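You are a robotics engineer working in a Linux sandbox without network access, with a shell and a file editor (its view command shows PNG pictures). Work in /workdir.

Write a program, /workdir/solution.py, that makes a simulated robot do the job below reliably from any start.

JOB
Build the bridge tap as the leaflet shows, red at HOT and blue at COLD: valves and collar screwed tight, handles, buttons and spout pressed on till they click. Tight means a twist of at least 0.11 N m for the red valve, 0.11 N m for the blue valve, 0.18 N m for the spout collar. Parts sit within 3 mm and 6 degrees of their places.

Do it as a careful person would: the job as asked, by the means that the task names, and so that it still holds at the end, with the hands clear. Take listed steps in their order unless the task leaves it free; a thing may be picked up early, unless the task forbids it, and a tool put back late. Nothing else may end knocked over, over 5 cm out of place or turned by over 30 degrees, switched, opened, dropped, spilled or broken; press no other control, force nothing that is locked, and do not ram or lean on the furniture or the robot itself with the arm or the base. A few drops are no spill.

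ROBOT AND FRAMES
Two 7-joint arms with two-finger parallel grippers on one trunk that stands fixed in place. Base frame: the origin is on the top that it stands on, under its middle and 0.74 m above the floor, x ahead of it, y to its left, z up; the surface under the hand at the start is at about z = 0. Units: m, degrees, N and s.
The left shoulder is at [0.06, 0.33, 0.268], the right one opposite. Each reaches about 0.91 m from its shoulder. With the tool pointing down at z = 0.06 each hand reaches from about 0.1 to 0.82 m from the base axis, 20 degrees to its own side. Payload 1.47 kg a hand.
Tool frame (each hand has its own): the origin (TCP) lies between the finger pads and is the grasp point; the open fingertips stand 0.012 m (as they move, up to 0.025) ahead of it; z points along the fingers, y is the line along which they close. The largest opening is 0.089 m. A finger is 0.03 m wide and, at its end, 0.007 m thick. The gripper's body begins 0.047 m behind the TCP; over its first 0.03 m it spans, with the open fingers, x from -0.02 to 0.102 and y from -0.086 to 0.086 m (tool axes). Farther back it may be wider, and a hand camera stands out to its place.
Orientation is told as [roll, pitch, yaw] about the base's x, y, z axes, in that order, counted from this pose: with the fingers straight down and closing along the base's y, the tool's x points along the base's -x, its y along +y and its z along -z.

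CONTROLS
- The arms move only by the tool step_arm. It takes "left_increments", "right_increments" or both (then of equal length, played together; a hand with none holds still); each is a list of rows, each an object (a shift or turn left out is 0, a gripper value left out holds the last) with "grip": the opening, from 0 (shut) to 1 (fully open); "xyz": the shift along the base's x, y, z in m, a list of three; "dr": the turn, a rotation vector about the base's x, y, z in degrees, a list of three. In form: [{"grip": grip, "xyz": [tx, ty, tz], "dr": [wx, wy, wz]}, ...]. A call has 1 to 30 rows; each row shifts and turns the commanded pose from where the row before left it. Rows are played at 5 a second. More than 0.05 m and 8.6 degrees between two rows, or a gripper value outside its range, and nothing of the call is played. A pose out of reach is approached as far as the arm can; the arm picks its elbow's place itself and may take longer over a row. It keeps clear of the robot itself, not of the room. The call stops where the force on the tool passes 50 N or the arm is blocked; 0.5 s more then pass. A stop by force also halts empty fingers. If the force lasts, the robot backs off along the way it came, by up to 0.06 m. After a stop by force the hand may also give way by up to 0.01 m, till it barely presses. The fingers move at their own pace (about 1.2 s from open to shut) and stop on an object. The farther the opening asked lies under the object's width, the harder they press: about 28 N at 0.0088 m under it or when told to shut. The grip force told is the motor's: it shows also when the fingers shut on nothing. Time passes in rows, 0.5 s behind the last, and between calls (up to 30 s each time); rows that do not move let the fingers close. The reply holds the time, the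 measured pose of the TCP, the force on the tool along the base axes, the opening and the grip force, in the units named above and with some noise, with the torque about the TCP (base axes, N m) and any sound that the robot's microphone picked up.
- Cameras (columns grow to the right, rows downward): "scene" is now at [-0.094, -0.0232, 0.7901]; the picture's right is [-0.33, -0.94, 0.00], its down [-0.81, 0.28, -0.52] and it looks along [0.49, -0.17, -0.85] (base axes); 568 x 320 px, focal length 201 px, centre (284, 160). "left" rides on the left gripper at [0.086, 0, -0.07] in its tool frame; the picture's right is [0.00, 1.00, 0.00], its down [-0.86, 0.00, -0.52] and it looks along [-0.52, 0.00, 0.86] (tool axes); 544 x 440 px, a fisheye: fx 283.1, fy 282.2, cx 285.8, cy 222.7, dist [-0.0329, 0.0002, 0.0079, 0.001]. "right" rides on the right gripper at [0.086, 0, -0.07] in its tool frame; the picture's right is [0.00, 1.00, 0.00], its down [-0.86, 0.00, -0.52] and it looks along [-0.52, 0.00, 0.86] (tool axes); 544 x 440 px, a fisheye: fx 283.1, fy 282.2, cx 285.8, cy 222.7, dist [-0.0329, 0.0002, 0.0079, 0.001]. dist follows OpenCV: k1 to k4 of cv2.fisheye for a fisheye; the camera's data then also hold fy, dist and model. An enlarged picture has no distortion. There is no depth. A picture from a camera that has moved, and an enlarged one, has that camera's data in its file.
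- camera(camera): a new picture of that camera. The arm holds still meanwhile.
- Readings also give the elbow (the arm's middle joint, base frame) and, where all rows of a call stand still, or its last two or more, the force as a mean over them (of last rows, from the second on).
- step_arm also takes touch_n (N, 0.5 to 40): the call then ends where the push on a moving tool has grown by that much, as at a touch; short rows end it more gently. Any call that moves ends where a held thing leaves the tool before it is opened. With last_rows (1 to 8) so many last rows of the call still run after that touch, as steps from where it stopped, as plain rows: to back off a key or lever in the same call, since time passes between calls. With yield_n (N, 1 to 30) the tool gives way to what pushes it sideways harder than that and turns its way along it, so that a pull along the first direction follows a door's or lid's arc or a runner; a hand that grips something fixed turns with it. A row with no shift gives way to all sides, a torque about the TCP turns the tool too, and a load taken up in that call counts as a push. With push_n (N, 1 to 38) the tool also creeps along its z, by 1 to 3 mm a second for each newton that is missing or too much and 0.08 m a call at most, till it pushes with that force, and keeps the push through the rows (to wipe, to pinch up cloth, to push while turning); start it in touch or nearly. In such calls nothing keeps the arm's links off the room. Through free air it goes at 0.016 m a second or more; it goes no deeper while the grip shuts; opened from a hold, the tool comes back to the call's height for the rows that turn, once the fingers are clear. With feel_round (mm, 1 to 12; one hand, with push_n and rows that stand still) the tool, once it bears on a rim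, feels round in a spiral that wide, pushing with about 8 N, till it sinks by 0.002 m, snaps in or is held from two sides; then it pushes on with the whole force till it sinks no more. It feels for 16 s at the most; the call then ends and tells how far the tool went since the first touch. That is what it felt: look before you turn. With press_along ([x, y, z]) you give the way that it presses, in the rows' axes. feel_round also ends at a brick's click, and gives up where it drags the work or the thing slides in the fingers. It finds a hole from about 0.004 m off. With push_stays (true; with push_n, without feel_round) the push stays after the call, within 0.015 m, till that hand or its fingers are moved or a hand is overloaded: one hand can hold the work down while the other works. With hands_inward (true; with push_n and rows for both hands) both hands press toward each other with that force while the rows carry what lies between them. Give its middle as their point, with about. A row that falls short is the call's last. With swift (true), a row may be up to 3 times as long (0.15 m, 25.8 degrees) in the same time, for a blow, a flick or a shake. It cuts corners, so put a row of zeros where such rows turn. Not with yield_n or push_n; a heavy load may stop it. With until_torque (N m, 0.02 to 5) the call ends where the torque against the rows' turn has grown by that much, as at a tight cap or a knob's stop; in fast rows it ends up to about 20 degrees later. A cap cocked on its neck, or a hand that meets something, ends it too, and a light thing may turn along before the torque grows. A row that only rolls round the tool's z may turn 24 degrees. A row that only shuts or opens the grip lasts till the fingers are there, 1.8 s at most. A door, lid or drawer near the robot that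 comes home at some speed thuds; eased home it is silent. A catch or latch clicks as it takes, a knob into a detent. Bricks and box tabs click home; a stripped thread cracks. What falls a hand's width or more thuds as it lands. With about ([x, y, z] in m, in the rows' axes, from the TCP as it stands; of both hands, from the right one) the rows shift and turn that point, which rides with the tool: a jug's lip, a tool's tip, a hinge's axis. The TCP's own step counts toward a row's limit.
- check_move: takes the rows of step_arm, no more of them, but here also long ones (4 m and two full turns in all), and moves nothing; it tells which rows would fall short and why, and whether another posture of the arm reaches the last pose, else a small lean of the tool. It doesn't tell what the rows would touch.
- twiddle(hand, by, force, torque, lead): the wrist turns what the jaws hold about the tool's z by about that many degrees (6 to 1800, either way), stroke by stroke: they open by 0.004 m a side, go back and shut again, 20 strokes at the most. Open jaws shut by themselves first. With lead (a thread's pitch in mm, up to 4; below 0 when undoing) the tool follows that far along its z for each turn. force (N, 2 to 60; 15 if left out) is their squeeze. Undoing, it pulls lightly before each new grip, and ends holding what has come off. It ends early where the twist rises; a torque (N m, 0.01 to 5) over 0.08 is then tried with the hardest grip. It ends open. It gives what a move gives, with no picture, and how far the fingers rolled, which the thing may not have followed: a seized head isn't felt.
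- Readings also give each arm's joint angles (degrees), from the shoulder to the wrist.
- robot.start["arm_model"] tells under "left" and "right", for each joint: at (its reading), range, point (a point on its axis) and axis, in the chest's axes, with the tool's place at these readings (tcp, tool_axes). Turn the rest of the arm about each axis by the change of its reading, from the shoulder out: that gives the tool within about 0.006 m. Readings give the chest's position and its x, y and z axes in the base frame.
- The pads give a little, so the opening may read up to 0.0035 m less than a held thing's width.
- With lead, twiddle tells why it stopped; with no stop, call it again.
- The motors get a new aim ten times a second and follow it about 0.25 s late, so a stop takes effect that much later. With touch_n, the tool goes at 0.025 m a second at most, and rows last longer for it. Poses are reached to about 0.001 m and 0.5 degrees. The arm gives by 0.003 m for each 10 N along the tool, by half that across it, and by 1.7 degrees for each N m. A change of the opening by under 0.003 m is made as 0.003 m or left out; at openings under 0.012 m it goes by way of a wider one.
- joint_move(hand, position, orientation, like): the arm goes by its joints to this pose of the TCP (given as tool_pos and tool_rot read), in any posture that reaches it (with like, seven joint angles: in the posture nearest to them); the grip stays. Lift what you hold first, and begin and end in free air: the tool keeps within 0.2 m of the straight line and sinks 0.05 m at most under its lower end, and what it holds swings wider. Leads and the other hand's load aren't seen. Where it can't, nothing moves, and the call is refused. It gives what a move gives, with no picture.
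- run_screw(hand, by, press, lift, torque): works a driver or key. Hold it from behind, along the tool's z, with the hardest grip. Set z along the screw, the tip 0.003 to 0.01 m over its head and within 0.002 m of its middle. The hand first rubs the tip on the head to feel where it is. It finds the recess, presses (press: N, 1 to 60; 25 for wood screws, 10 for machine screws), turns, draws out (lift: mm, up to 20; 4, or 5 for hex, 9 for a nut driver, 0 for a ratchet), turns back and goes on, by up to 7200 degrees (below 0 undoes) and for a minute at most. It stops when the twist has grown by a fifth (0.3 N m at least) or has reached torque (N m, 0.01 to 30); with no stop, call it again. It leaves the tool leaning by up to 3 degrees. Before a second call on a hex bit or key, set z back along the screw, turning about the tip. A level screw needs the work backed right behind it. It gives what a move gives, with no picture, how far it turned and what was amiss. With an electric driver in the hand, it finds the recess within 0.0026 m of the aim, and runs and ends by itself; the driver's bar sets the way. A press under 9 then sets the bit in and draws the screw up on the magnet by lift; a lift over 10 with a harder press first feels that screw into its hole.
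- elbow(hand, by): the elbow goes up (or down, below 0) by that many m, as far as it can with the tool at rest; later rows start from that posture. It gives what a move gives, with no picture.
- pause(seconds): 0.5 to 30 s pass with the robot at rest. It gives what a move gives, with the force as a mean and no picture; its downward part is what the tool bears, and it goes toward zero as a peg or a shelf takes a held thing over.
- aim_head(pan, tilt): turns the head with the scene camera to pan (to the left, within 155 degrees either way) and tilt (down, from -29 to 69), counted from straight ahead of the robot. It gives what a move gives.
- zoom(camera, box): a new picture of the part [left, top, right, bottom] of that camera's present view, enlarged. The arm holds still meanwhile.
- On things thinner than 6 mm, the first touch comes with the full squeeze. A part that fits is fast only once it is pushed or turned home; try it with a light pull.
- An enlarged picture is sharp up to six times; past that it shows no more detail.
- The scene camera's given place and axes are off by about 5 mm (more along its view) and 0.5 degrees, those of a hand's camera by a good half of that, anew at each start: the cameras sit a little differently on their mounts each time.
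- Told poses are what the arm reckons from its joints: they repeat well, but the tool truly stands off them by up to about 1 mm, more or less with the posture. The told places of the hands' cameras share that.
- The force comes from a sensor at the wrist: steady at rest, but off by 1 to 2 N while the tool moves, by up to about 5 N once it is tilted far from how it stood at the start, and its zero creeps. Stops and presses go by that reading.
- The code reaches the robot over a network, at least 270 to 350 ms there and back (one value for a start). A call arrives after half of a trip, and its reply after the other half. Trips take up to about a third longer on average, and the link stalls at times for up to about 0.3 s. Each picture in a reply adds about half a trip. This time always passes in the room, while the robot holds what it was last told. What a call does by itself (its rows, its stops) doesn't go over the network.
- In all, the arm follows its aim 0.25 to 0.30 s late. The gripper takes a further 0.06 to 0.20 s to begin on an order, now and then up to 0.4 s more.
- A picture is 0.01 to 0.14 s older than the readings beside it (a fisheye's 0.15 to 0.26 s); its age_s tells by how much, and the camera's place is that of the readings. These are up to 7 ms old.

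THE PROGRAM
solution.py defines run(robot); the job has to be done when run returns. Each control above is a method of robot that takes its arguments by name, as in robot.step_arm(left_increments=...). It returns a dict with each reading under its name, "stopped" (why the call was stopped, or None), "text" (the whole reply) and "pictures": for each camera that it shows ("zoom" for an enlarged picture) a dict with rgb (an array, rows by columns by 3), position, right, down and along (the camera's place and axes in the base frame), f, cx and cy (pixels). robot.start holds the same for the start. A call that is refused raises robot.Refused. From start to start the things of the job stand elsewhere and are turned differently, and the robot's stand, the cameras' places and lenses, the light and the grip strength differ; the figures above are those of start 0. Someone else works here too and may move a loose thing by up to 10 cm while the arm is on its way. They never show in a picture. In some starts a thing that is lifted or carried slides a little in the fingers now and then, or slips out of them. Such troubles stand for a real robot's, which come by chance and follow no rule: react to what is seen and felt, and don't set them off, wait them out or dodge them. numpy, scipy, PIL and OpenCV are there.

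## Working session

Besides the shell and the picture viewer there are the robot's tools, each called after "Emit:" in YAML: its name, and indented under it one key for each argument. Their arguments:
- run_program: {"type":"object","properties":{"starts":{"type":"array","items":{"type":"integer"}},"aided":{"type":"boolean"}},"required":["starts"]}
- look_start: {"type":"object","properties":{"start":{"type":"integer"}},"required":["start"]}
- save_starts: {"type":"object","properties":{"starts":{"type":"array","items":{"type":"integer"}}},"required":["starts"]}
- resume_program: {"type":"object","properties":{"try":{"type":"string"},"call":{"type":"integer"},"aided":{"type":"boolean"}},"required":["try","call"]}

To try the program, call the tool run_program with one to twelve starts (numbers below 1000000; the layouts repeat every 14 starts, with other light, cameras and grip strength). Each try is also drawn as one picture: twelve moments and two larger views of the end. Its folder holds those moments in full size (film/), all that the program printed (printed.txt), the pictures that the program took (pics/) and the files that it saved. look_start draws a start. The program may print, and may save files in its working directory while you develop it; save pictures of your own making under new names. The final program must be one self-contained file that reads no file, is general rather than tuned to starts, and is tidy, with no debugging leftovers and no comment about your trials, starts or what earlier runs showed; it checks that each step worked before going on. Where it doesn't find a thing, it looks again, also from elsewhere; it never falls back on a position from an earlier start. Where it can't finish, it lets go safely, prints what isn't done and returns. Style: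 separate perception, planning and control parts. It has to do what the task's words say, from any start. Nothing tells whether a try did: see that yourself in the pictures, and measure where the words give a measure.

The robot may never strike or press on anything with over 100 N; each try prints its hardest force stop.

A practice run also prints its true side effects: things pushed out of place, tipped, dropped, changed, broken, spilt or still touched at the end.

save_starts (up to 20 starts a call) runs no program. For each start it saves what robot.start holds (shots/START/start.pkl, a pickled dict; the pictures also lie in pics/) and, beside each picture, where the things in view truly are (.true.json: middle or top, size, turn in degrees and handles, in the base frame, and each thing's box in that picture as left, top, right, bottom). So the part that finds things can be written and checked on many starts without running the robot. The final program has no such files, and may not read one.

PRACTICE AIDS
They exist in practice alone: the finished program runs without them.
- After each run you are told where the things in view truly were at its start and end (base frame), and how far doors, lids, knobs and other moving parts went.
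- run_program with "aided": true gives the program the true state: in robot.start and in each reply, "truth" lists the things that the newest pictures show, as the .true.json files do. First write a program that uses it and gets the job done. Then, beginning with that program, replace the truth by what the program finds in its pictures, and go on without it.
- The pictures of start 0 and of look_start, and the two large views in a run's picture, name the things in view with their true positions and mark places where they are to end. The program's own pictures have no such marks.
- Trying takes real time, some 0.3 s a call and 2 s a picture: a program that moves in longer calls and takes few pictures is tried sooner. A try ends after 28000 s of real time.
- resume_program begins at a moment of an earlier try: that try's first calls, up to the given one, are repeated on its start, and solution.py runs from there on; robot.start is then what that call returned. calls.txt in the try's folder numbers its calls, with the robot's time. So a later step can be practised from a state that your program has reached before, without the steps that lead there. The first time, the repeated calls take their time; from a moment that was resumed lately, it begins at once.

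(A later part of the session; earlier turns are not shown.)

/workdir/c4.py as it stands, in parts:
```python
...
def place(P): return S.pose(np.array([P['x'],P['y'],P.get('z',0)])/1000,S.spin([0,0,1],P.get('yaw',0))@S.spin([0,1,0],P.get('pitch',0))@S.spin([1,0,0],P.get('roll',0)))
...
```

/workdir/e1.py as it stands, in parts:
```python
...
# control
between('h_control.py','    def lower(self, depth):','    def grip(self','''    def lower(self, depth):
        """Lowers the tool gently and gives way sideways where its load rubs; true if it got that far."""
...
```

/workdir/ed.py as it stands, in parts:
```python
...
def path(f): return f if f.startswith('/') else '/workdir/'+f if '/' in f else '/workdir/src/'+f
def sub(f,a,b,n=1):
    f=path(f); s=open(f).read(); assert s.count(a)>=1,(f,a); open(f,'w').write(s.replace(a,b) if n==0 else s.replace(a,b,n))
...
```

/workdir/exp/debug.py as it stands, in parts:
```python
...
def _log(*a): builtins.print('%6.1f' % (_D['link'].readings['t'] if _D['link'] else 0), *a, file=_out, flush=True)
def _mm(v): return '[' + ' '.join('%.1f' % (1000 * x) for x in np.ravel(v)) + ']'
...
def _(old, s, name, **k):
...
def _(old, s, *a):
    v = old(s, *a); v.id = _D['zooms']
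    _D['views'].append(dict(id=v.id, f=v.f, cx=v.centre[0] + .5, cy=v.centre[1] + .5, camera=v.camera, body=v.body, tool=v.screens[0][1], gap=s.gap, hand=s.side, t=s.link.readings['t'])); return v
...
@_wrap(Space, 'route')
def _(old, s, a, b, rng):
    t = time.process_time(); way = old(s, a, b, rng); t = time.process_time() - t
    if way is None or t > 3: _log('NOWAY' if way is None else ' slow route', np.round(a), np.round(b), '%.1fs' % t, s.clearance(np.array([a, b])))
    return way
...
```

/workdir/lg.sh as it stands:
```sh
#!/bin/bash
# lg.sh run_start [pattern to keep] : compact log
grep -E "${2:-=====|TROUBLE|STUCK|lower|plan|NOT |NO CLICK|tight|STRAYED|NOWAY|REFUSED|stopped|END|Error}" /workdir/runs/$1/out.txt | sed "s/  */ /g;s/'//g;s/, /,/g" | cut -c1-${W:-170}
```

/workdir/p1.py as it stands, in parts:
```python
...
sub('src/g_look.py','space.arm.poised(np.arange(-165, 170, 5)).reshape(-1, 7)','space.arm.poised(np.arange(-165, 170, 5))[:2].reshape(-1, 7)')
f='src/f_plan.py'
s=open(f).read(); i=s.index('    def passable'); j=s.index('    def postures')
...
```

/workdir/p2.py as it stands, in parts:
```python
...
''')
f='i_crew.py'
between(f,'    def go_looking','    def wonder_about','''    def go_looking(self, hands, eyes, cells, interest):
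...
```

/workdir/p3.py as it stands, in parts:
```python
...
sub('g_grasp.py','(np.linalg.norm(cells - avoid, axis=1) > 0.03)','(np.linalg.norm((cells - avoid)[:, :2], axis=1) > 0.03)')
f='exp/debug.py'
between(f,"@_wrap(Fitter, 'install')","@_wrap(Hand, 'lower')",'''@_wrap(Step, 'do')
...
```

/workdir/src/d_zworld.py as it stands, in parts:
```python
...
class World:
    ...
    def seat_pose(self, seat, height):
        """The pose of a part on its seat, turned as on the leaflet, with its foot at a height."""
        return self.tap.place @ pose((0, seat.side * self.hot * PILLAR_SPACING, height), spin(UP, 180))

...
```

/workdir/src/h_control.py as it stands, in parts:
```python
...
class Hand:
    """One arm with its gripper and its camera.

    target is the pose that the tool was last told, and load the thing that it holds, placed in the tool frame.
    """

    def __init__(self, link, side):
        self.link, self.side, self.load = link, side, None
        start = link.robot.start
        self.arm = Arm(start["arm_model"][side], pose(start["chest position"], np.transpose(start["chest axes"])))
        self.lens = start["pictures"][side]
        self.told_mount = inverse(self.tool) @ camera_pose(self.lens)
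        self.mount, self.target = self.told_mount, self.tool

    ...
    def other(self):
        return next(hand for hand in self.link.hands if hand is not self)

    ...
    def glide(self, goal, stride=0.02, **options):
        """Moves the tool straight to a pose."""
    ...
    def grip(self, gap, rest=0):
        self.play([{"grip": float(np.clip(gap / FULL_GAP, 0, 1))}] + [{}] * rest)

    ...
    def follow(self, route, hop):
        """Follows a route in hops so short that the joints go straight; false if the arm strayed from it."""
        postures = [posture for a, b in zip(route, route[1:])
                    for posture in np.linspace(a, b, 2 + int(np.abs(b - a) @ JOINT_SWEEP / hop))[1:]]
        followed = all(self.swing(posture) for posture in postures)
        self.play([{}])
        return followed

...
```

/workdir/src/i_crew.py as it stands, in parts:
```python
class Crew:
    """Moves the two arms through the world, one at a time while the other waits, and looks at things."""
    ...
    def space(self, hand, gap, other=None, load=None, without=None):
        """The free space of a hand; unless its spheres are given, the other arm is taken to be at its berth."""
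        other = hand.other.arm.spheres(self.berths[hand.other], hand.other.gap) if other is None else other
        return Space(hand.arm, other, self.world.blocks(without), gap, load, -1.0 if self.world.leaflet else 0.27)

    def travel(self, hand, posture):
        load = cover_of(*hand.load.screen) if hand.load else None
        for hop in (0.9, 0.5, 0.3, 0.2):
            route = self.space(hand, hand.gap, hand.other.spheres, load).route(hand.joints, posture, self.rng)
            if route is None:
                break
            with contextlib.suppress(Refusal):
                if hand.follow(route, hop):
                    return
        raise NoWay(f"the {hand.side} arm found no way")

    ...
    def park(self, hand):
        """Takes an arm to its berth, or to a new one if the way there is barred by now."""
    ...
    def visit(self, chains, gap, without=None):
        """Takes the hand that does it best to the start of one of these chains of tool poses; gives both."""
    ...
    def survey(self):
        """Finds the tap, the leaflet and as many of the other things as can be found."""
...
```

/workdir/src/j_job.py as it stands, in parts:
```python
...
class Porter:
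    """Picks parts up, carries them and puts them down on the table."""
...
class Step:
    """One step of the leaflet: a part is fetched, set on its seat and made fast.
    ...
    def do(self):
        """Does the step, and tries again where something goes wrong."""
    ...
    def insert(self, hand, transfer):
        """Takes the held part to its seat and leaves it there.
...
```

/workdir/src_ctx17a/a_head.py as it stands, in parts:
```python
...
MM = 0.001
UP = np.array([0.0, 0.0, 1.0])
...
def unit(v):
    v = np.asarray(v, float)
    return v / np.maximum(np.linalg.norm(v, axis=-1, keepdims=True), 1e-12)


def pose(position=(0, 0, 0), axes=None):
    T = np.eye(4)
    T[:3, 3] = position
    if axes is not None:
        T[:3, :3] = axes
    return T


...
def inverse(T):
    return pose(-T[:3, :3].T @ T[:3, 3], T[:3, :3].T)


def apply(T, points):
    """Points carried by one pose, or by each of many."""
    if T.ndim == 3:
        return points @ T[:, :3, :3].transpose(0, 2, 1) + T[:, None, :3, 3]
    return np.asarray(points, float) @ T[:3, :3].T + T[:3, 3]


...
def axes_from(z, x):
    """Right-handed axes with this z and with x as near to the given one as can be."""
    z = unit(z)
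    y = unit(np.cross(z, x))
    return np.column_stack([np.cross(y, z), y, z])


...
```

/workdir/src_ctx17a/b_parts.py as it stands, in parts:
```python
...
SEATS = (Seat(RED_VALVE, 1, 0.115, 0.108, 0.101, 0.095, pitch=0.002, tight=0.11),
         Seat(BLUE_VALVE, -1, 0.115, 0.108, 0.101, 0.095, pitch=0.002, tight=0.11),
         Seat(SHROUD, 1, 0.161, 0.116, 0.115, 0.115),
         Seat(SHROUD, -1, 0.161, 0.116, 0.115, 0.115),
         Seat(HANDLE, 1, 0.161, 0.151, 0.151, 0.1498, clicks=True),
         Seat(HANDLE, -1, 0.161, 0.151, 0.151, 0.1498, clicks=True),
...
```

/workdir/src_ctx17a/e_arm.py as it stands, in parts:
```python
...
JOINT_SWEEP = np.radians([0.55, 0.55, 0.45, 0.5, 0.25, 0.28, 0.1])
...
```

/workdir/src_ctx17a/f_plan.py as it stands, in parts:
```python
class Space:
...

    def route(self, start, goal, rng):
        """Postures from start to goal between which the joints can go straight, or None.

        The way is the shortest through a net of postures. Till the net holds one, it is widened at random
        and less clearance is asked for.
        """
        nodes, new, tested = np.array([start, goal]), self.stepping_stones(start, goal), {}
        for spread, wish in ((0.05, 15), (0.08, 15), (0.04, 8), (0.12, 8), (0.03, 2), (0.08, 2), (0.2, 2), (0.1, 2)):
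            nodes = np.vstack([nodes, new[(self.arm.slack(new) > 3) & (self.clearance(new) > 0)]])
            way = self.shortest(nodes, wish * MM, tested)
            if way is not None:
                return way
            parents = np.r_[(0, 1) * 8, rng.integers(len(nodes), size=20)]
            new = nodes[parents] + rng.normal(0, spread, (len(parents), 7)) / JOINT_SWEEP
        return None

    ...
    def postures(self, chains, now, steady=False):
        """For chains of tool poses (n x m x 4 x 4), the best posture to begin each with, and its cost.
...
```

```bash
cd /workdir && c(){ sed "s/  */ /g;s/'//g;s/, /,/g"; }; echo A; tail -32 runs/067_start1/out.txt | c | cut -c1-200 | head -14; tail -14 runs/067_start1/moves.txt | c | cut -c1-130; echo B; c < runs/067_start0/moves.txt | awk '$1>=165 && $1<=168 || $1>=288 && $1<=291 || $1>=309 && $1<=312' | cut -c1-260; grep -h "fixtures\| plan" runs/067_start0/out.txt | c | head -12; echo C; sed -n '/969.8 INJECT/,/1012.4/p' runs/067_start0/out.txt | c | cut -c1-220;  sed -n '/256.6 INJECT/,/298.0/p' runs/067_start3/out.txt | c | cut -c1-220; echo D;  sed -n '/1081.2 INJECT/,/1107/p' runs/067_start0/out.txt | c | cut -c1-220; sed -n '/989.1 INJECT/,/1065/p' runs/067_start5/out.txt | c | cut -c1-220; sed -n '/955.6 INJECT/,/978/p' runs/067_start3/out.txt | c | cut -c1-220; sed -n '/372.6 INJECT/,/447/p' runs/067_start3/out.txt | c | cut -c1-220
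```

```text
A
 523.5 view 47 2.0s valve shroud 1.89 | missing [valve shroud]
 534.1 slow route [ 54. -8. 6. 131. 28. 77. -132.] [ 76. 46. 49. 86. -59. 87. 137.] 12.0s [0.03 0.0135]
 560.1 reconsider [48,49,50] valve shroud tilt 0 -> (tilt 0,[108.2 -185.3 15.5],1.50) 8.2s
 560.1 LOCATED tilt 0 truth ([108.0 -185.0 16.0],[-0.2 0.3 0.5],0)
 560.1 SETUP fell off
 560.1 NOWAY [ 78. 44. 45. 86. -57. 86. 136.] [-50. -15. 0. 105. 0. 88. 0.] 20.3s [0.0081 0.03 ]
 560.1 NOWAY [ 78. 44. 45. 86. -57. 86. 136.] [-50. -15. 0. 105. 0. 88. 0.] 17.6s [0.0081 0.03 ]
 560.1 Traceback (most recent call last):
 File "solution.py",line 2524,in park
 self.travel(hand,self.berths[hand])
 ~~~~~~~~~~~^^^^^^^^^^^^^^^^^^^^^^^^^
 File "solution.py",line 2515,in travel
 raise NoWay(f"the {hand.side} arm found no way")
<run_path>.NoWay: the left arm found no way
251 516.0 step l (1,{grip: 0.1802}) | [0.3184,0.638,0.3981] [-0.1,2.0,-130.1] lag [0.5 0.1 -0.0][0.1 0.1 -0.1] F [0.0,-0.1,0.2] M 
252 519.2 join l [ 6. -0. 1. 105. 14. 82. -63.] | [0.4971,0.2229,0.2999] [12.8,8.4,113.5] lag [179.2 -415.0 -98.2][-16.2 -5.4 -117
253 522.4 join l [ 60. 14. 3. 106. 28. 77. -127.] | [0.1802,-0.1382,0.2012] [0.0,31.0,0.1] lag [-316.8 -360.3 -98.5][-29.9 2.7 -10
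254 523.5 step l (1,{}) | [0.1802,-0.1382,0.2012] [0.0,31.0,0.1] lag [0.6 0.8 0.1][0.0 -0.1 0.1] F [0.1,0.2,0.7] M [-0.02,-0.08,-0
256 528.2 join l [ 53. 10. -1. 112. 37. 59. -102.] | [0.2999,-0.1466,0.2116] [0.0,31.1,45.2] lag [120.3 -7.6 10.5][0.0 -0.0 45.2] 
257 530.1 step l (1,{}) | [0.2992,-0.1465,0.2117] [-0.1,31.0,45.0] lag [-0.2 0.3 0.6][0.0 -0.2 0.1] F [0.3,-0.2,0.3] M [0.06,-0.02
259 533.0 join l [ 54. -8. 6. 131. 28. 77. -132.] | [0.1482,-0.0193,0.2111] [-0.2,31.1,-0.1] lag [-151.2 127.5 0.0][-0.1 -0.1 -45.
260 534.1 step l (1,{}) | [0.1486,-0.0196,0.2111] [-0.1,31.1,0.0] lag [0.1 0.2 0.0][-0.1 -0.0 0.1] F [-0.2,0.3,0.3] M [-0.02,-0.08
262 548.5 join l [ 63. -7. 32. 122. 42. 67. -116.] | [-0.1079,-0.1086,0.2697] [-8.3,33.7,-14.7] lag [-256.4 -88.8 58.6][-6.6 3.4 -
263 551.5 join l [ 65. 9. 38. 111. 13. 74. -22.] | [-0.0979,-0.1026,0.2144] [20.9,-4.8,58.9] lag [9.2 6.2 -55.0][43.6 -25.3 61.7] 
264 554.4 join l [ 68. 25. 44. 99. -15. 80. 73.] | [-0.0671,-0.1358,0.1753] [-14.8,-8.1,136.7] lag [30.1 -33.5 -39.4][8.5 -37.1 71
265 557.3 join l [ 70. 40. 51. 88. -44. 87. 167.] | [-0.0347,-0.2045,0.1456] [6.3,21.7,-141.2] lag [32.3 -68.6 -30.0][-24.3 -30.9 
266 559.0 join l [ 76. 46. 49. 86. -59. 87. 137.] | [-0.0298,-0.2412,0.1205] [-0.3,31.4,179.6] lag [4.6 -36.3 -25.4][8.9 -7.4 -35.
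267 560.1 step l (1,{}) | [-0.0298,-0.2409,0.1207] [-0.2,31.4,179.8] lag [0.3 -0.0 -0.4][0.2 -0.3 -0.1] F [0.1,0.5,-0.2] M [-0.04,
B
166 396.1 step r (1,{xyz: [0.0001,-0.0004,0.0006],dr: [1.0478,0.3638,-0.5222]}) | [0.3665,-0.2474,0.1288] [17.4,-0.5,109.3] lag [-0.3 -0.3 0.4][-0.1 -0.2 0.1] F [0.1,0.1,0.0] M [0.0,0.03,-0.01] 0.0249 0.1 [ 23. -7. -8. 140. -2. 64. 87.] 
167 399.7 step r (14,{xyz: [-0.0007,-0.0002,-0.0047],dr: [0.0,0.0,0.0]}) {touch_n: 7} | [0.3583,-0.2493,0.0741] [17.5,-0.4,109.3] lag [1.1 0.8 10.9][-0.2 -0.2 0.1] F [-0.5,0.7,1.0] M [-0.06,-0.02,-0.04] 0.0249 0.0 [ 23. -1. -8. 145. -1. 54. 87.] stopped in row
168 401.6 step l (5,{}) | [0.3336,0.2813,0.4002] [0.0,2.1,170.0] lag [-0.3 -0.4 0.1][-0.0 -0.1 0.0] F [-0.2,0.0,-0.1] M [-0.01,-0.03,0.0] 0.0157 0.0 [ 10. -38. 0. 122. 0. 94. 0.] 
289 707.8 step r (1,{xyz: [0.0,0.0,0.0],dr: [-0.0,-0.0,0.0]}) | [0.369,-0.2723,0.1199] [1.2,13.2,44.1] lag [0.4 -0.4 0.1][0.1 -0.1 0.0] F [0.5,0.1,0.6] M [0.02,0.07,-0.05] 0.0792 0.0 [ -4. -12. 18. 146. -2. 57. 151.] 
290 711.4 step r (14,{xyz: [-0.0004,-0.0003,-0.0047],dr: [0.0,0.0,-0.0]}) {touch_n: 7} | [0.3639,-0.2749,0.0656] [1.2,13.2,44.1] lag [1.2 1.8 11.3][0.1 -0.1 0.0] F [-0.6,0.4,1.8] M [-0.02,0.02,-0.02] 0.0792 0.1 [ -5. -4. 18. 150. -6. 46. 154.] stopped in row 1
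291 713.2 step l (5,{}) | [0.3345,0.2818,0.4004] [0.1,2.1,169.9] lag [0.6 0.1 0.3][-0.1 -0.1 -0.1] F [-0.7,-0.1,0.6] M [0.01,-0.1,0.0] 0.0159 0.0 [ 9. -38. 0. 122. 0. 94. -1.] 
310 755.4 step l (1,{xyz: [0.0,-0.0,-0.0],dr: [0.0,-0.0,-0.0]}) | [0.3684,-0.2733,0.1198] [-0.3,14.4,44.2] lag [-0.4 -0.2 0.1][0.1 -0.0 0.0] F [-0.6,0.2,0.7] M [0.0,-0.1,0.01] 0.0789 0.1 [ 55. 45. 6. 72. 11. 61. -82.] 
311 759.0 step l (14,{xyz: [-0.0004,-0.0004,-0.0047],dr: [0.0,0.0,-0.0]}) {touch_n: 7} | [0.3646,-0.2781,0.0657] [-0.4,14.5,44.1] lag [1.6 0.9 11.4][-0.0 -0.0 -0.0] F [-0.7,1.4,1.8] M [-0.05,-0.07,-0.02] 0.0789 0.0 [ 55. 49. 7. 73. 11. 54. -83.] stopped in row
312 760.9 step l (5,{}) | [0.3647,-0.2783,0.0657] [-0.3,14.4,44.1] lag [0.7 -0.3 -0.1][0.1 -0.0 -0.1] F [-0.7,0.2,0.8] M [0.01,-0.08,0.0] 0.0789 0.1 [ 55. 50. 6. 73. 11. 55. -83.] 
 53.6 fixtures ([338.6 -298.5],np.float64(45.1),np.int64(0)) [533.1 -62.0]
 99.5 plan [174.4 -210.6 12.0] tilt 92 right RELAY>90 cost 3.7 gap 39.8 lean 17/75 8.2s
 356.0 plan [363.7 -288.2 41.7] tilt 90 right RELAY>90 cost 3.5 gap 24.8 lean 18/90 30.9s
 417.9 plan [363.4 -285.4 41.6] tilt 92 right RELAY>90 cost 3.5 gap 24.8 lean 17/90 32.7s
 491.8 plan [136.6 -73.3 12.1] tilt 91 right RELAY>90 cost 0.9 gap 79.0 lean 16/88 2.0s
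 684.4 plan [360.3 -278.6 41.6] tilt 92 right RELAY>90 cost 2.3 gap 79.0 lean 13/94 5.5s
 729.0 plan [360.7 -281.4 41.6] tilt 90 left RELAY>90 cost 2.4 gap 79.0 lean 14/94 5.4s
 778.1 plan [124.6 43.3 11.0] tilt 0 left RELAY>0 cost 1.2 gap 71.7 lean 15/15 0.7s
 816.8 plan [453.3 -247.9 12.0] tilt 90 right RELAY>90 cost 0.7 gap 79.0 lean 0/90 3.0s
 888.3 plan [361.7 -281.2 41.8] tilt 89 right RELAY>90 cost 3.9 gap 24.8 lean 23/90 32.6s
1027.2 plan [315.8 -501.7 15.5] tilt 0 right RELAY>0 cost 1.4 gap 49.5 lean 0/0 2.4s
C
 969.8 INJECT board [342.0 -253.9 83.2] 0.025
 975.6 view 66 3.1s spout collar 0.60,red valve 1.64,nylon bush 1.67,blue button 1.45 | missing [blue valve]
 984.5 view (67,68,69,70) 5.4s spout block 1.69,valve block 1.74,spout 1.70,spout collar 1.88,valve shroud 1.80,cross handle 1.57,cross handle 1.56,red valve 1.61,red button 1.78,blue button 1.72,blue button 1.51 | missi
 997.0 view 71 1.8s valve block 1.82,cross handle 1.61 | missing [blue valve]
1012.4 view (72,73,74,75) 4.7s spout block 1.57,spout 1.69,valve shroud 1.88,valve shroud 1.87,spout collar 1.72,red valve 1.64,nylon bush 1.63,red button 1.80,blue button 1.73,blue button 1.60 | missing [blue valve]
 256.6 INJECT board [319.8 -318.7 98.1] 0.012
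 265.7 view 27 1.8s red valve 1.57 | missing [blue valve]
 274.5 view (28,29,30,31) 5.2s spout block 1.64,valve block 1.75,spout 1.72,valve shroud 1.83,valve shroud 1.83,spout collar 1.78,cross handle 1.57,red valve 1.62,nylon bush 1.80,red button 1.83,blue button 1.77 | missin
 289.3 view 32 2.2s valve block 1.85,cross handle 1.62,cross handle 1.55,blue button 1.84 | missing [blue valve]
 298.0 view (33,34,35,36) 6.9s valve block 1.79,valve shroud 1.89,cross handle 1.54,red button 1.90,red valve 1.62,cross handle 1.53,nylon bush 1.72,blue button 1.72,blue button 1.51 | missing [blue valve]
D
1081.2 INJECT board [333.4 -343.5 70.2] 0.025
1087.7 view 79 1.5s valve shroud 1.87 | missing [blue valve,valve shroud]
1107.0 reconsider [80,81,82] valve shroud tilt 0 -> (tilt 0,[412.3 -675.0 15.5],1.50) 7.0s
 989.1 INJECT board [260.9 -98.8 59.5] 0.004
 996.9 view 60 1.4s valve shroud 1.84 | missing [valve shroud]
1001.7 NOWAY [ 56. 8. -2. 111. 26. 81. -134.] [152. 18. -30. 101. -17. 80. 127.] 22.2s [0.03 0.0087]
1033.6 NOWAY [-67. -15. -2. 105. -1. 88. 0.] [137. -13. 8. 134. -16. 85. 149.] 24.4s [0.03 0.03]
1065.6 reconsider [61,62] valve shroud tilt 0 -> (tilt 0,[55.9 -175.5 15.5],1.50) 5.7s
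 955.6 INJECT board [369.8 -281.6 105.3] 0.012
 961.8 view 69 3.5s valve shroud 1.85,red valve 1.67,red button 1.78,cross handle 1.53 | missing [valve shroud]
 978.5 reconsider [70,71,72] valve shroud tilt 0 -> (tilt 0,[388.9 -141.6 15.5],1.50) 8.7s
 372.6 INJECT board [326.5 -245.0 97.5] 0.045
 379.4 view 40 1.7s cross handle 1.60 | missing [blue valve,cross handle]
 387.9 NOWAY [ 60. -12. -0. 138. 39. 52. -99.] [148. 51. -46. 77. 5. 75. 109.] 33.8s [0.03 0.0097]
 447.7 reconsider [41,42,43] cross handle tilt 0 -> (tilt 0,[27.4 -208.2 11.0],1.50) 13.2s
```

```bash
cd /workdir && cat > /tmp/e.py <<'E'
import sys; sys.path.insert(0,'/workdir')
from ed import *
sub('f_plan.py','''    def route(self, start, goal, rng):''','''    def route(self, start, goal, trail, rng):''')
sub('f_plan.py','''        The way is the shortest through a net of postures. Till the net holds one, it is widened at random
        and less clearance is asked for.''','''        The way is the shortest through a net of postures. Till the net holds one, it is widened, by the trail
        along which the arm has come and at random, and less clearance is asked for.''')
sub('f_plan.py','''            new = nodes[parents] + rng.normal(0, spread, (len(parents), 7)) / JOINT_SWEEP
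''','''            new, trail = np.vstack([nodes[parents] + rng.normal(0, spread, (len(parents), 7)) / JOINT_SWEEP, *trail]), ()
''')
sub('i_crew.py','''.route(hand.joints, posture, self.rng)''','''.route(hand.joints, posture, hand.trail, self.rng)''')
sub('h_control.py','''    target is the pose that the tool was last told, and load the thing that it holds, placed in the tool frame.
''','''    target is the pose that the tool was last told, load the thing that it holds, placed in the tool frame,
    and trail the postures by which the arm has come.
''')
sub('h_control.py','''        self.link, self.side, self.load = link, side, None
''','''        self.link, self.side, self.load, self.trail = link, side, None, collections.deque(maxlen=24)
''')
sub('h_control.py','''        followed = all(''','''        self.trail.extend(route[:-1])
        followed = all(''')
sub('exp/debug.py','''def _(old, s, a, b, rng):
    t = time.process_time(); way = old(s, a, b, rng)''','''def _(old, s, a, b, trail, rng):
    t = time.process_time(); way = old(s, a, b, trail, rng)''')
E
python3 /tmp/e.py; cat > exp/under.py <<'E'


# ---- practice harness: the underside of the gripper is felt out with a mounted valve's stem ----
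def _run(robot):
    crew = Crew(robot); crew.survey(); w = crew.world; _D['world'] = w
    Step(Porter(crew), SEATS[0]).do()
    top = w.seat_pose(SEATS[0], 0.161)[:3, 3]; out = unit((top - w.tap.place[:3, 3]) * (1, 1, 0))
    def at(x, px, py, depth):
        axes = axes_from(-UP, x); side = -np.sign(axes[:, 1] @ out)
        return pose(top - axes @ np.array([px, side * py, -depth]) * MM, axes)
    xs = [np.cross(UP, out), -np.cross(UP, out)]
    chains = [[at(x, 60, 25, -50), at(x, 105, 0, 0), at(x, 32, 50, 0), at(x, 105, 0, 60)] for x in xs]
    hand, chain = crew.visit(chains, 0.06); x = chain[0][:3, 0]
    for gap, probes in ((0.06, [(px, 0) for px in (28, 38, 48, 60, 75, 90, 104)] + [(38, 12)]),
                        (0.0, [(px, 22) for px in (40, 55, 70, 90)] + [(px, 34) for px in (30, 42, 55, 70, 90)] + [(px, 46) for px in (30, 42, 60)])):
        hand.glide(at(x, 60, 0, -40)); hand.grip(gap)
        for px, py in probes:
            hand.glide(at(x, px, py, 10)); hand.glide(at(x, px, py, 32), 0.005, touch_n=4); zero = hand.force
            met = hand.glide(at(x, px, py, 92), 0.003, touch_n=3)
            _log('PROBE', px, py, 'met' if met else 'free', _mm(apply(inverse(hand.tool), top)), np.round(hand.force - zero, 1))
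            hand.glide(at(x, px, py, 10), 0.01)
    hand.glide(at(x, 60, 25, -50)); crew.park(hand)
E
./mk.sh exp/debug.py exp/under.py; awk 'length>120' src/*.py
```

```text
            new, trail = np.vstack([nodes[parents] + rng.normal(0, spread, (len(parents), 7)) / JOINT_SWEEP, *trail]), ()
            route = self.space(hand, hand.gap, hand.other.spheres, load).route(hand.joints, posture, hand.trail, self.rng)
```

Emit:
run_program:
  starts: [5]
  aided: true

```text
start 5: the program ran to its end; ended at 214 s after 125 calls; force stops 0; side effects: none; picture: runs/068_start5/film.png
truly, at the start (base frame, m): valve shroud middle [0.006, -0.539, 0.016], turned -163.0 degrees; valve shroud middle [0.056, -0.176, 0.016], turned 7.0 degrees; nylon bush middle [0.389, -0.366, 0.013], turned 46.0 degrees; red valve middle [0.212, 0.037, 0.041], turned -95.0 degrees; cross handle middle [0.095, 0.207, 0.011], turned 19.0 degrees; red index button middle [0.28, 0.078, 0.008], turned -87.0 degrees; blue valve middle [0.127, 0.092, 0.012], turned 116.0 degrees; cross handle middle [0.457, 0.145, 0.011], turned 69.0 degrees; blue index button middle [0.406, 0.072, 0.008], turned -68.0 degrees; spout collar middle [0.292, -0.344, 0.013], turned -136.0 degrees; swan neck spout middle [0.262, -0.579, 0.092], turned -21.0 degrees; spout block middle [0.27, -0.558, 0.02], turned -21.0 degrees; leaflet middle [0.548, -0.243, 0.133], turned -93.0 degrees; valve block middle [0.214, 0.065, 0.01], turned -95.0 degrees
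truly, at the end (base frame, m): valve shroud middle [0.056, -0.176, 0.016], turned 7.0 degrees; nylon bush middle [0.389, -0.366, 0.013], turned 46.0 degrees; red valve middle [0.23, -0.06, 0.128], turned -100.0 degrees; cross handle middle [0.095, 0.207, 0.011], turned 19.0 degrees; red index button middle [0.28, 0.078, 0.008], turned -87.0 degrees; blue valve middle [0.127, 0.092, 0.012], turned 116.0 degrees; cross handle middle [0.457, 0.145, 0.011], turned 69.0 degrees; blue index button middle [0.406, 0.072, 0.008], turned -68.0 degrees; spout collar middle [0.292, -0.344, 0.013], turned -136.0 degrees; swan neck spout middle [0.262, -0.579, 0.092], turned -21.0 degrees; valve block middle [0.214, 0.065, 0.01], turned -95.0 degrees; leaflet middle [0.548, -0.243, 0.133], turned -93.0 degrees
CRASH ^^^^^^
  File "solution.py", line 3320, in _run
    hand, chain = crew.visit(chains, 0.06); x = chain[0][:3, 0]
                  ~~~~~~~~~~^^^^^^^^^^^^^^
  File "solution.py", line 2545, in visit
    raise NoWay("neither hand can get to the work")
<run_path>.NoWay: neither hand can get to the work
```

```bash
cd /workdir && ./lg.sh 068_start5 "PROBE|TROUBLE|Error|END|tight"
```

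```text
 209.1 tight after 1084 M [0.01 0.07 0.44] F [-0.6 3.9 0.3] 0.024 right
 213.3 END troubles 0 MB [312,147] cpu 27
```

```bash
cd /workdir && cat > /tmp/e.py <<'E'
import sys; sys.path.insert(0,'/workdir')
from ed import *
sub('exp/under.py','at(x, 105, 0, 0), at(x, 32, 50, 0), at(x, 105, 0, 60)]','at(x, 105, 0, 0), at(x, 60, 25, 0), at(x, 32, 50, 0), at(x, 50, 50, 40)]')
sub('f_plan.py','''            new, trail = np.vstack([nodes[parents] + rng.normal(0, spread, (len(parents), 7)) / JOINT_SWEEP, *trail]), ()
''','''            new = np.vstack([nodes[parents] + rng.normal(0, spread, (len(parents), 7)) / JOINT_SWEEP, *trail])
            trail = ()
''')
sub('i_crew.py','''            route = self.space(hand, hand.gap, hand.other.spheres, load).route(hand.joints, posture, hand.trail, self.rng)
''','''            space = self.space(hand, hand.gap, hand.other.spheres, load)
            route = space.route(hand.joints, posture, hand.trail, self.rng)
''')
E
python3 /tmp/e.py; ./mk.sh exp/debug.py exp/under.py; awk 'length>120' src/*.py
```

```text
(no output)
```

Emit:
run_program:
  starts: [5]
  aided: true

```text
start 5: the program ran to its end; ended at 466 s after 229 calls; force stops 0; side effects: none; picture: runs/069_start5/film.png
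truly, at the start (base frame, m): valve shroud middle [0.006, -0.539, 0.016], turned -163.0 degrees; valve shroud middle [0.056, -0.176, 0.016], turned 7.0 degrees; nylon bush middle [0.389, -0.366, 0.013], turned 46.0 degrees; red valve middle [0.212, 0.037, 0.041], turned -95.0 degrees; cross handle middle [0.095, 0.207, 0.011], turned 19.0 degrees; red index button middle [0.28, 0.078, 0.008], turned -87.0 degrees; blue valve middle [0.127, 0.092, 0.012], turned 116.0 degrees; cross handle middle [0.457, 0.145, 0.011], turned 69.0 degrees; blue index button middle [0.406, 0.072, 0.008], turned -68.0 degrees; spout collar middle [0.292, -0.344, 0.013], turned -136.0 degrees; swan neck spout middle [0.262, -0.579, 0.092], turned -21.0 degrees; spout block middle [0.27, -0.558, 0.02], turned -21.0 degrees; leaflet middle [0.548, -0.243, 0.133], turned -93.0 degrees; valve block middle [0.214, 0.065, 0.01], turned -95.0 degrees
truly, at the end (base frame, m): valve shroud middle [0.006, -0.539, 0.016], turned -163.0 degrees; valve shroud middle [0.056, -0.176, 0.016], turned 7.0 degrees; nylon bush middle [0.389, -0.366, 0.013], turned 46.0 degrees; red valve middle [0.23, -0.06, 0.128], turned -98.0 degrees; cross handle middle [0.095, 0.207, 0.011], turned 19.0 degrees; red index button middle [0.28, 0.078, 0.008], turned -87.0 degrees; blue valve middle [0.127, 0.092, 0.012], turned 116.0 degrees; cross handle middle [0.457, 0.145, 0.011], turned 69.0 degrees; blue index button middle [0.406, 0.072, 0.008], turned -68.0 degrees; spout collar middle [0.292, -0.344, 0.013], turned -136.0 degrees; swan neck spout middle [0.262, -0.579, 0.092], turned -21.0 degrees; spout block middle [0.27, -0.558, 0.02], turned -21.0 degrees
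```

```bash
cd /workdir && ./lg.sh 069_start5 "PROBE|TROUBLE|Error|END|tight"
```

```text
 242.1 tight after 1082 M [-0.01 0.02 0.34] F [-1. -3.6 1.8] 0.024 right
 260.8 PROBE 28 0 met [27.6 0.2 -46.1] [-0.3 -1.6 1.3]
 269.9 PROBE 38 0 met [38.1 0.5 -81.6] [-1.2 -1. 1.1]
 280.1 PROBE 48 0 free [47.9 0.3 -91.9] [-0.1 -0.1 0.1]
 290.6 PROBE 60 0 free [60.1 0.4 -92.3] [ 0.1 -0.3 0. ]
 300.4 PROBE 75 0 met [75.5 0.3 -76.1] [-0.5 -0.1 1.1]
 309.2 PROBE 90 0 met [90.0 -0.1 -67.0] [-0.5 0.1 0.6]
 318.2 PROBE 104 0 met [104.4 -0.0 -72.9] [ 1. -0.6 -0.1]
 328.6 PROBE 38 12 met [38.4 -11.8 -81.7] [ 0.1 -0.5 0.8]
 342.2 PROBE 40 22 met [40.1 -21.6 -81.6] [-0.3 -1.1 0.9]
 352.4 PROBE 55 22 free [55.0 -21.9 -91.9] [-0.1 0.4 -0.1]
 362.9 PROBE 70 22 free [69.9 -21.6 -91.9] [-0.1 0.2 -0.2]
 373.6 PROBE 90 22 free [89.9 -22.1 -91.6] [-0.3 0.3 0.7]
 382.0 PROBE 30 34 met [29.5 -33.2 -46.2] [ 0.1 -0.5 1.3]
 391.4 PROBE 42 34 free [41.8 -33.7 -92.2] [-0.2 0. 0.6]
 401.9 PROBE 55 34 free [55.2 -33.7 -93.0] [ 0.2 -0.2 0.5]
 412.3 PROBE 70 34 free [69.7 -33.6 -92.9] [-0.1 -0.1 -0.4]
 422.9 PROBE 90 34 free [89.9 -33.3 -92.7] [0. 0. 0.1]
 431.7 PROBE 30 46 met [29.9 -45.8 -53.6] [0.2 0.6 0.3]
 441.3 PROBE 42 46 free [41.6 -45.7 -92.2] [ 0.4 -0.3 0. ]
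 451.8 PROBE 60 46 free [59.9 -45.4 -92.1] [-0.1 0.4 -0.2]
 465.6 END troubles 0 MB [312,147] cpu 47
```

```bash
cd /workdir && grep -l "choose\|to_seat" *.py | grep -v solution; cat mock.py | head -70
```

```text
e2.py
p3.py
t22.py
t32.py
t36.py
t66.py
t78.py
"""kinematic mock of the robot for planner checks"""
import pickle,numpy as np,sys,types,os
from scipy.spatial.transform import Rotation as Rot
R0=np.diag([-1.,1,-1])
class Mock:
    class Refused(Exception): pass
    def __init__(s,S,n=1):
        s.S=S; s.start=pickle.load(open(f'/workdir/shots/{n}/start.pkl','rb')); s.st={k:v for k,v in s.start.items()}
        ch=S.pose(s.start['chest position'],np.array(s.start['chest axes']).T)
        s.A={h:S.Arm(s.start['arm_model'][h],ch) for h in S.HANDS}
    def set(s,h,q,T):
        s.st[h+'_joint angles']=list(q); s.st[h+'_tool_pos']=T[:3,3].tolist(); s.st[h+'_tool_rot']=Rot.from_matrix(T[:3,:3]@R0).as_euler('xyz',degrees=True).tolist()
        return dict(s.st)
    def joint_move(s,hand,position,orientation,like):
        return s.set(hand,like,s.S.pose(position,Rot.from_euler('xyz',orientation,degrees=True).as_matrix()@R0))
    def step_arm(s,left_increments=None,right_increments=None,**k):
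        for h,rows in (('left',left_increments),('right',right_increments)):
            for r in rows or []:
                T=s.S.pose(s.st[h+'_tool_pos'],Rot.from_euler('xyz',s.st[h+'_tool_rot'],degrees=True).as_matrix()@R0)
                T=s.S.nudged(T,np.r_[r.get('xyz',[0,0,0]),np.radians(r.get('dr',[0,0,0]))])
                q,ok=s.A[h].solve(T,[s.st[h+'_joint angles']]); s.set(h,q[0],T)
                if 'grip' in r: s.st[h+'_finger_gap']=max(r['grip']*0.0888,0.025)
        return dict(s.st)
    def zoom(s,**k): return {'pictures':{'zoom':s.start['pictures']['scene']},'text':'t:','stopped':None}
    def camera(s,camera): return {'truth':[],'pictures':{camera:s.start['pictures'][camera]},'text':'t:','stopped':None}
    def __getattr__(s,n): return lambda **k: dict(s.st)
if __name__=='__main__':
    os.makedirs('/tmp/mock',exist_ok=True); os.chdir('/tmp/mock')
    S=types.ModuleType('sol'); sys.modules['sol']=S; exec(compile(open('/workdir/solution.py').read(),'/workdir/solution.py','exec'),S.__dict__)
    try: S.run(Mock(S,int(sys.argv[1]) if len(sys.argv)>1 else 1))
    finally:
        if os.path.exists('out.txt'): print(open('out.txt').read()[-3000:]); os.remove('out.txt')
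```

```bash
cd /workdir && cat t66.py; echo ----; cat t36.py; echo ----; cat ds.py | head -50; tail -5 t66.out; ls shots | tr '\n' ' '
```

```text
"""coverage near the board"""
from t22 import *
rng=np.random.default_rng(int(os.environ.get('SEED',0)))
cases=[(6,48),(6,90),(6,180),(7,90),(7,0),(8,81),(8,0),(9,90),(9,180),(2,93),(3,0),(4,180),(5,0),(0,90),(1,90)]
if os.environ.get('K'): cases=[c for c in cases if str(c[0]) in os.environ['K'].split(',')]
MODE=os.environ.get('MODE','side')
for n in [int(a) for a in sys.argv[1:]]:
  for k,tilt in cases:
    c,f=setup(n); w=c.world; seat=S.SEATS[k]
    for s in S.SEATS[:k]:
        w.forget(w.known(s.kind)[0]); w.mounted[s]=S.Thing(s.kind,w.seat_pose(s,s.home))
    old=w.known(seat.kind)[0]; w.forget(old); kind=seat.kind; ob=f.obstacles(0.07); board=S.Obstacles(S.blocks_of([w.tap])[:1])
    for _ in range(20000):
        R=S.spin(S.UP,rng.uniform(0,360))@S.spin((0,1,0),tilt)@S.spin(S.UP,30 if k<2 else 0)
        l=np.array([rng.uniform(-0.09,0.09),rng.uniform(-0.18,0.18),0]); on=abs(l[0])<0.045 and abs(l[1])<0.14
        if on!=(MODE=='on'): continue
        p=S.apply(w.tap.place,l)
        th=S.Thing(kind,S.settled(kind.shape,S.pose(p-R@kind.shape.middle,R),0.0297*on),1.5)
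        pts=S.apply(th.place,kind.shape.cloud); loc=S.apply(S.inverse(w.tap.place),pts)
        if on:
            if not w.tap.kind.shape.holds(S.apply(S.inverse(w.tap.place)@th.place,kind.shape.skin[0]),0).any(): break
        else:
            d=np.maximum(np.abs(loc[:,0])-0.05,np.abs(loc[:,1])-0.145).min()
            if 0<d<0.002 and ob.clearance(np.c_[pts,0*pts[:,0]]).min()>-0.002: break
    w.loose.append(th); st=S.Step(f,seat)
    t0=time.time(); h,tr,direct=st.choose(th); dt=time.time()-t0
    if h is None:
        c.send=lambda *a: None; f.found_again=lambda *a: None
        try: f.dislodge(th); out='DRAG'
        except S.NoWay: out='NOTHING'
        out+=' %.0fs'%(time.time()-t0)
    else: out='%s %s c%.1f g%.0f %.0f %.0fs'%(h.side[0],'D' if direct else 'R' if tr.hold in kind.holds else 'PINCH',tr.cost,tr.gap*1000,S.angle((th.place@tr.grasp)[:3,2],-S.UP),dt)
    print(n,kind.name[-6:],tilt,np.round(l[:2]*1000).astype(int),out,flush=True)
----
"""planning for fallen parts"""
from t22 import *
rng=np.random.default_rng(int(os.environ.get('SEED',0)))
cases=[(6,180),(6,48),(6,90),(8,180),(8,81),(9,180),(9,90),(2,180),(2,93),(4,180),(10,90)]
if os.environ.get('K'): cases=[c for c in cases if str(c[0]) in os.environ['K'].split(',')]
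for n in [int(a) for a in sys.argv[1:]]:
  for k,tilt in cases:
    c,f=setup(n); w=c.world; seat=S.SEATS[k]
    for s in S.SEATS[:k]:
        w.forget(w.known(s.kind)[0]); w.mounted[s]=S.Thing(s.kind,w.seat_pose(s,s.home))
    old=w.known(seat.kind)[0]; w.forget(old); kind=seat.kind
    for _ in range(200):
        R=S.spin(S.UP,rng.uniform(0,360))@S.spin((0,1,0),tilt)@S.spin(S.UP,rng.choice([90,-90]) if kind is S.SPOUT else rng.uniform(0,360) if tilt==180 else 0)
        p=old.middle+(rng.normal(0,0.03,3) if kind is not S.SPOUT else rng.normal(0,0.1,3))
        th=S.Thing(kind,S.settled(kind.shape,S.pose(p-R@kind.shape.middle,R),0),1.5)
        pts=S.apply(th.place,kind.shape.cloud)
        if f.obstacles(0.07).clearance(np.c_[pts,0*pts[:,0]]).min()>0 and w.table.inside(pts).min()>0: break
    w.loose.append(th); st=S.Step(f,seat); out=[]
    for rep in range(4):
        t0=time.time(); h,tr,direct=st.choose(th); dt=time.time()-t0
        if h is None: out.append('NO PLAN %.0fs'%dt); break
        w.forget(th); goal,q,_=S.plan_placing(c.space(h,tr.gap),h.joints,kind,tr.grasp,tr.goals,seat.mouth+S.CLEAR-seat.carried if direct else S.HOVER)
        if goal is None: out.append('NO GOAL'); break
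        g=S.angle(goal[:3,2],S.UP)
        out.append('%s %s c%.1f g%.0f %.0f/%.0f %.0fs'%(h.side[0],'D' if direct else 'R>%.0f'%g,tr.cost,tr.gap*1000,S.angle((th.place@tr.grasp)[:3,2],-S.UP),S.angle((goal@tr.grasp)[:3,2],-S.UP),dt))
        if direct: break
        rest=0 if g<40 or kind is S.HANDLE and g<80 else 180 if g>150 else min((t for t,_ in kind.falls),key=lambda t:abs(t-90))
        R=goal[:3,:3] if kind is S.SPOUT else S.spin(S.UP,S.heading(goal[:3,2]))@S.spin((0,1,0),rest)
        th=S.Thing(kind,S.settled(kind.shape,S.pose(S.apply(goal,kind.shape.middle)-R@kind.shape.middle,R),0),1.5); w.loose.append(th); st.setbacks.update({(x,False):2 for x in c.hands})
    print(n,kind.name[-6:],tilt,np.round(p[:2],2),' | '.join(out),flush=True)
----
"""survey dataset helpers"""
from dev import *; import json
def truth(n):
    T={}
    for f in glob.glob(f'/workdir/shots/{n%14}/pics/*.true.json'):
        for t in json.load(open(f))['things']:
            T[(t['name'],tuple(t.get('centre',t.get('top'))))]=t
    return list(T.values())
def logof(n,run='021'): return pickle.load(open(f'/workdir/runs/{run}_start{n}/log.pkl','rb'))
def view(S,e,mount=None):
    mount=e['mount'] if mount is None else mount
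    return S.View(e,e['tool']@mount,e['body'],[(S.fingers_shape(e['gap'] if e['gap']>0.001 else -0.0014),e['tool'])])
def kinds(S): return {k.name:k for k in vars(S).values() if isinstance(k,S.Kind)}
def true_things(S,n):
    K=kinds(S); out=[]; seen=[]
    for t in truth(n):
        k=K[t['name']]; c=np.array(t['centre']); R=S.spin(S.UP,t['yaw'])
        if k in (S.RED_VALVE,S.BLUE_VALVE):
            R=R@S.spin((1,0,0),t['tilt']); T=S.pose(c-R[:,2]*0.033,R)
        elif k is S.SPOUT:
            R=S.spin(S.UP,t['yaw']-90); T=S.pose(np.array([c[0],c[1],0.010])-R[:,0]*0.053,R@S.spin((0,1,0),2))
        else:
            if k is S.SPOUT_BLOCK: R=S.spin(S.UP,t['yaw']-90)
            if k is S.LEAFLET: R=S.spin(S.UP,t['yaw']+90)
            T=S.pose([c[0],c[1],0],R)
        out.append(S.Thing(k,T))
    return out
def stations(S,n):
    D=logof(n); M=pickle.load(open('/workdir/mounts.pkl','rb')); table=S.Table(D['table'][0],*(2*D['table'][1])); V=[]
    for st in range(4):
        E=[e for e in D['log'] if e['tag']=='tile%d'%st]
        v=S.stitched([view(S,e,M[n,e['hand']]) for e in E]); px=v.project(table.cells(0.02)); v.ground=v.commonest_tone(px[v.sees(px)]); V.append(v)
    return table,V
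0 shroud 93 [-24  19] r PINCH c2.7 g57 15 56s
0 shroud 0 [-21 -25] r D c3.7 g44 15 50s
0 handle 180 [-41 131] l PINCH c1.8 g67 15 20s
0 handle 0 [  39 -120] r R c2.2 g72 30 1s
0  valve 90 [-21 -63] NOTHING 39s
0 1 10 11 12 128 129 13 132 14 2 3 36 4 5 6 7 76 8 82 83 84 86 9 
```

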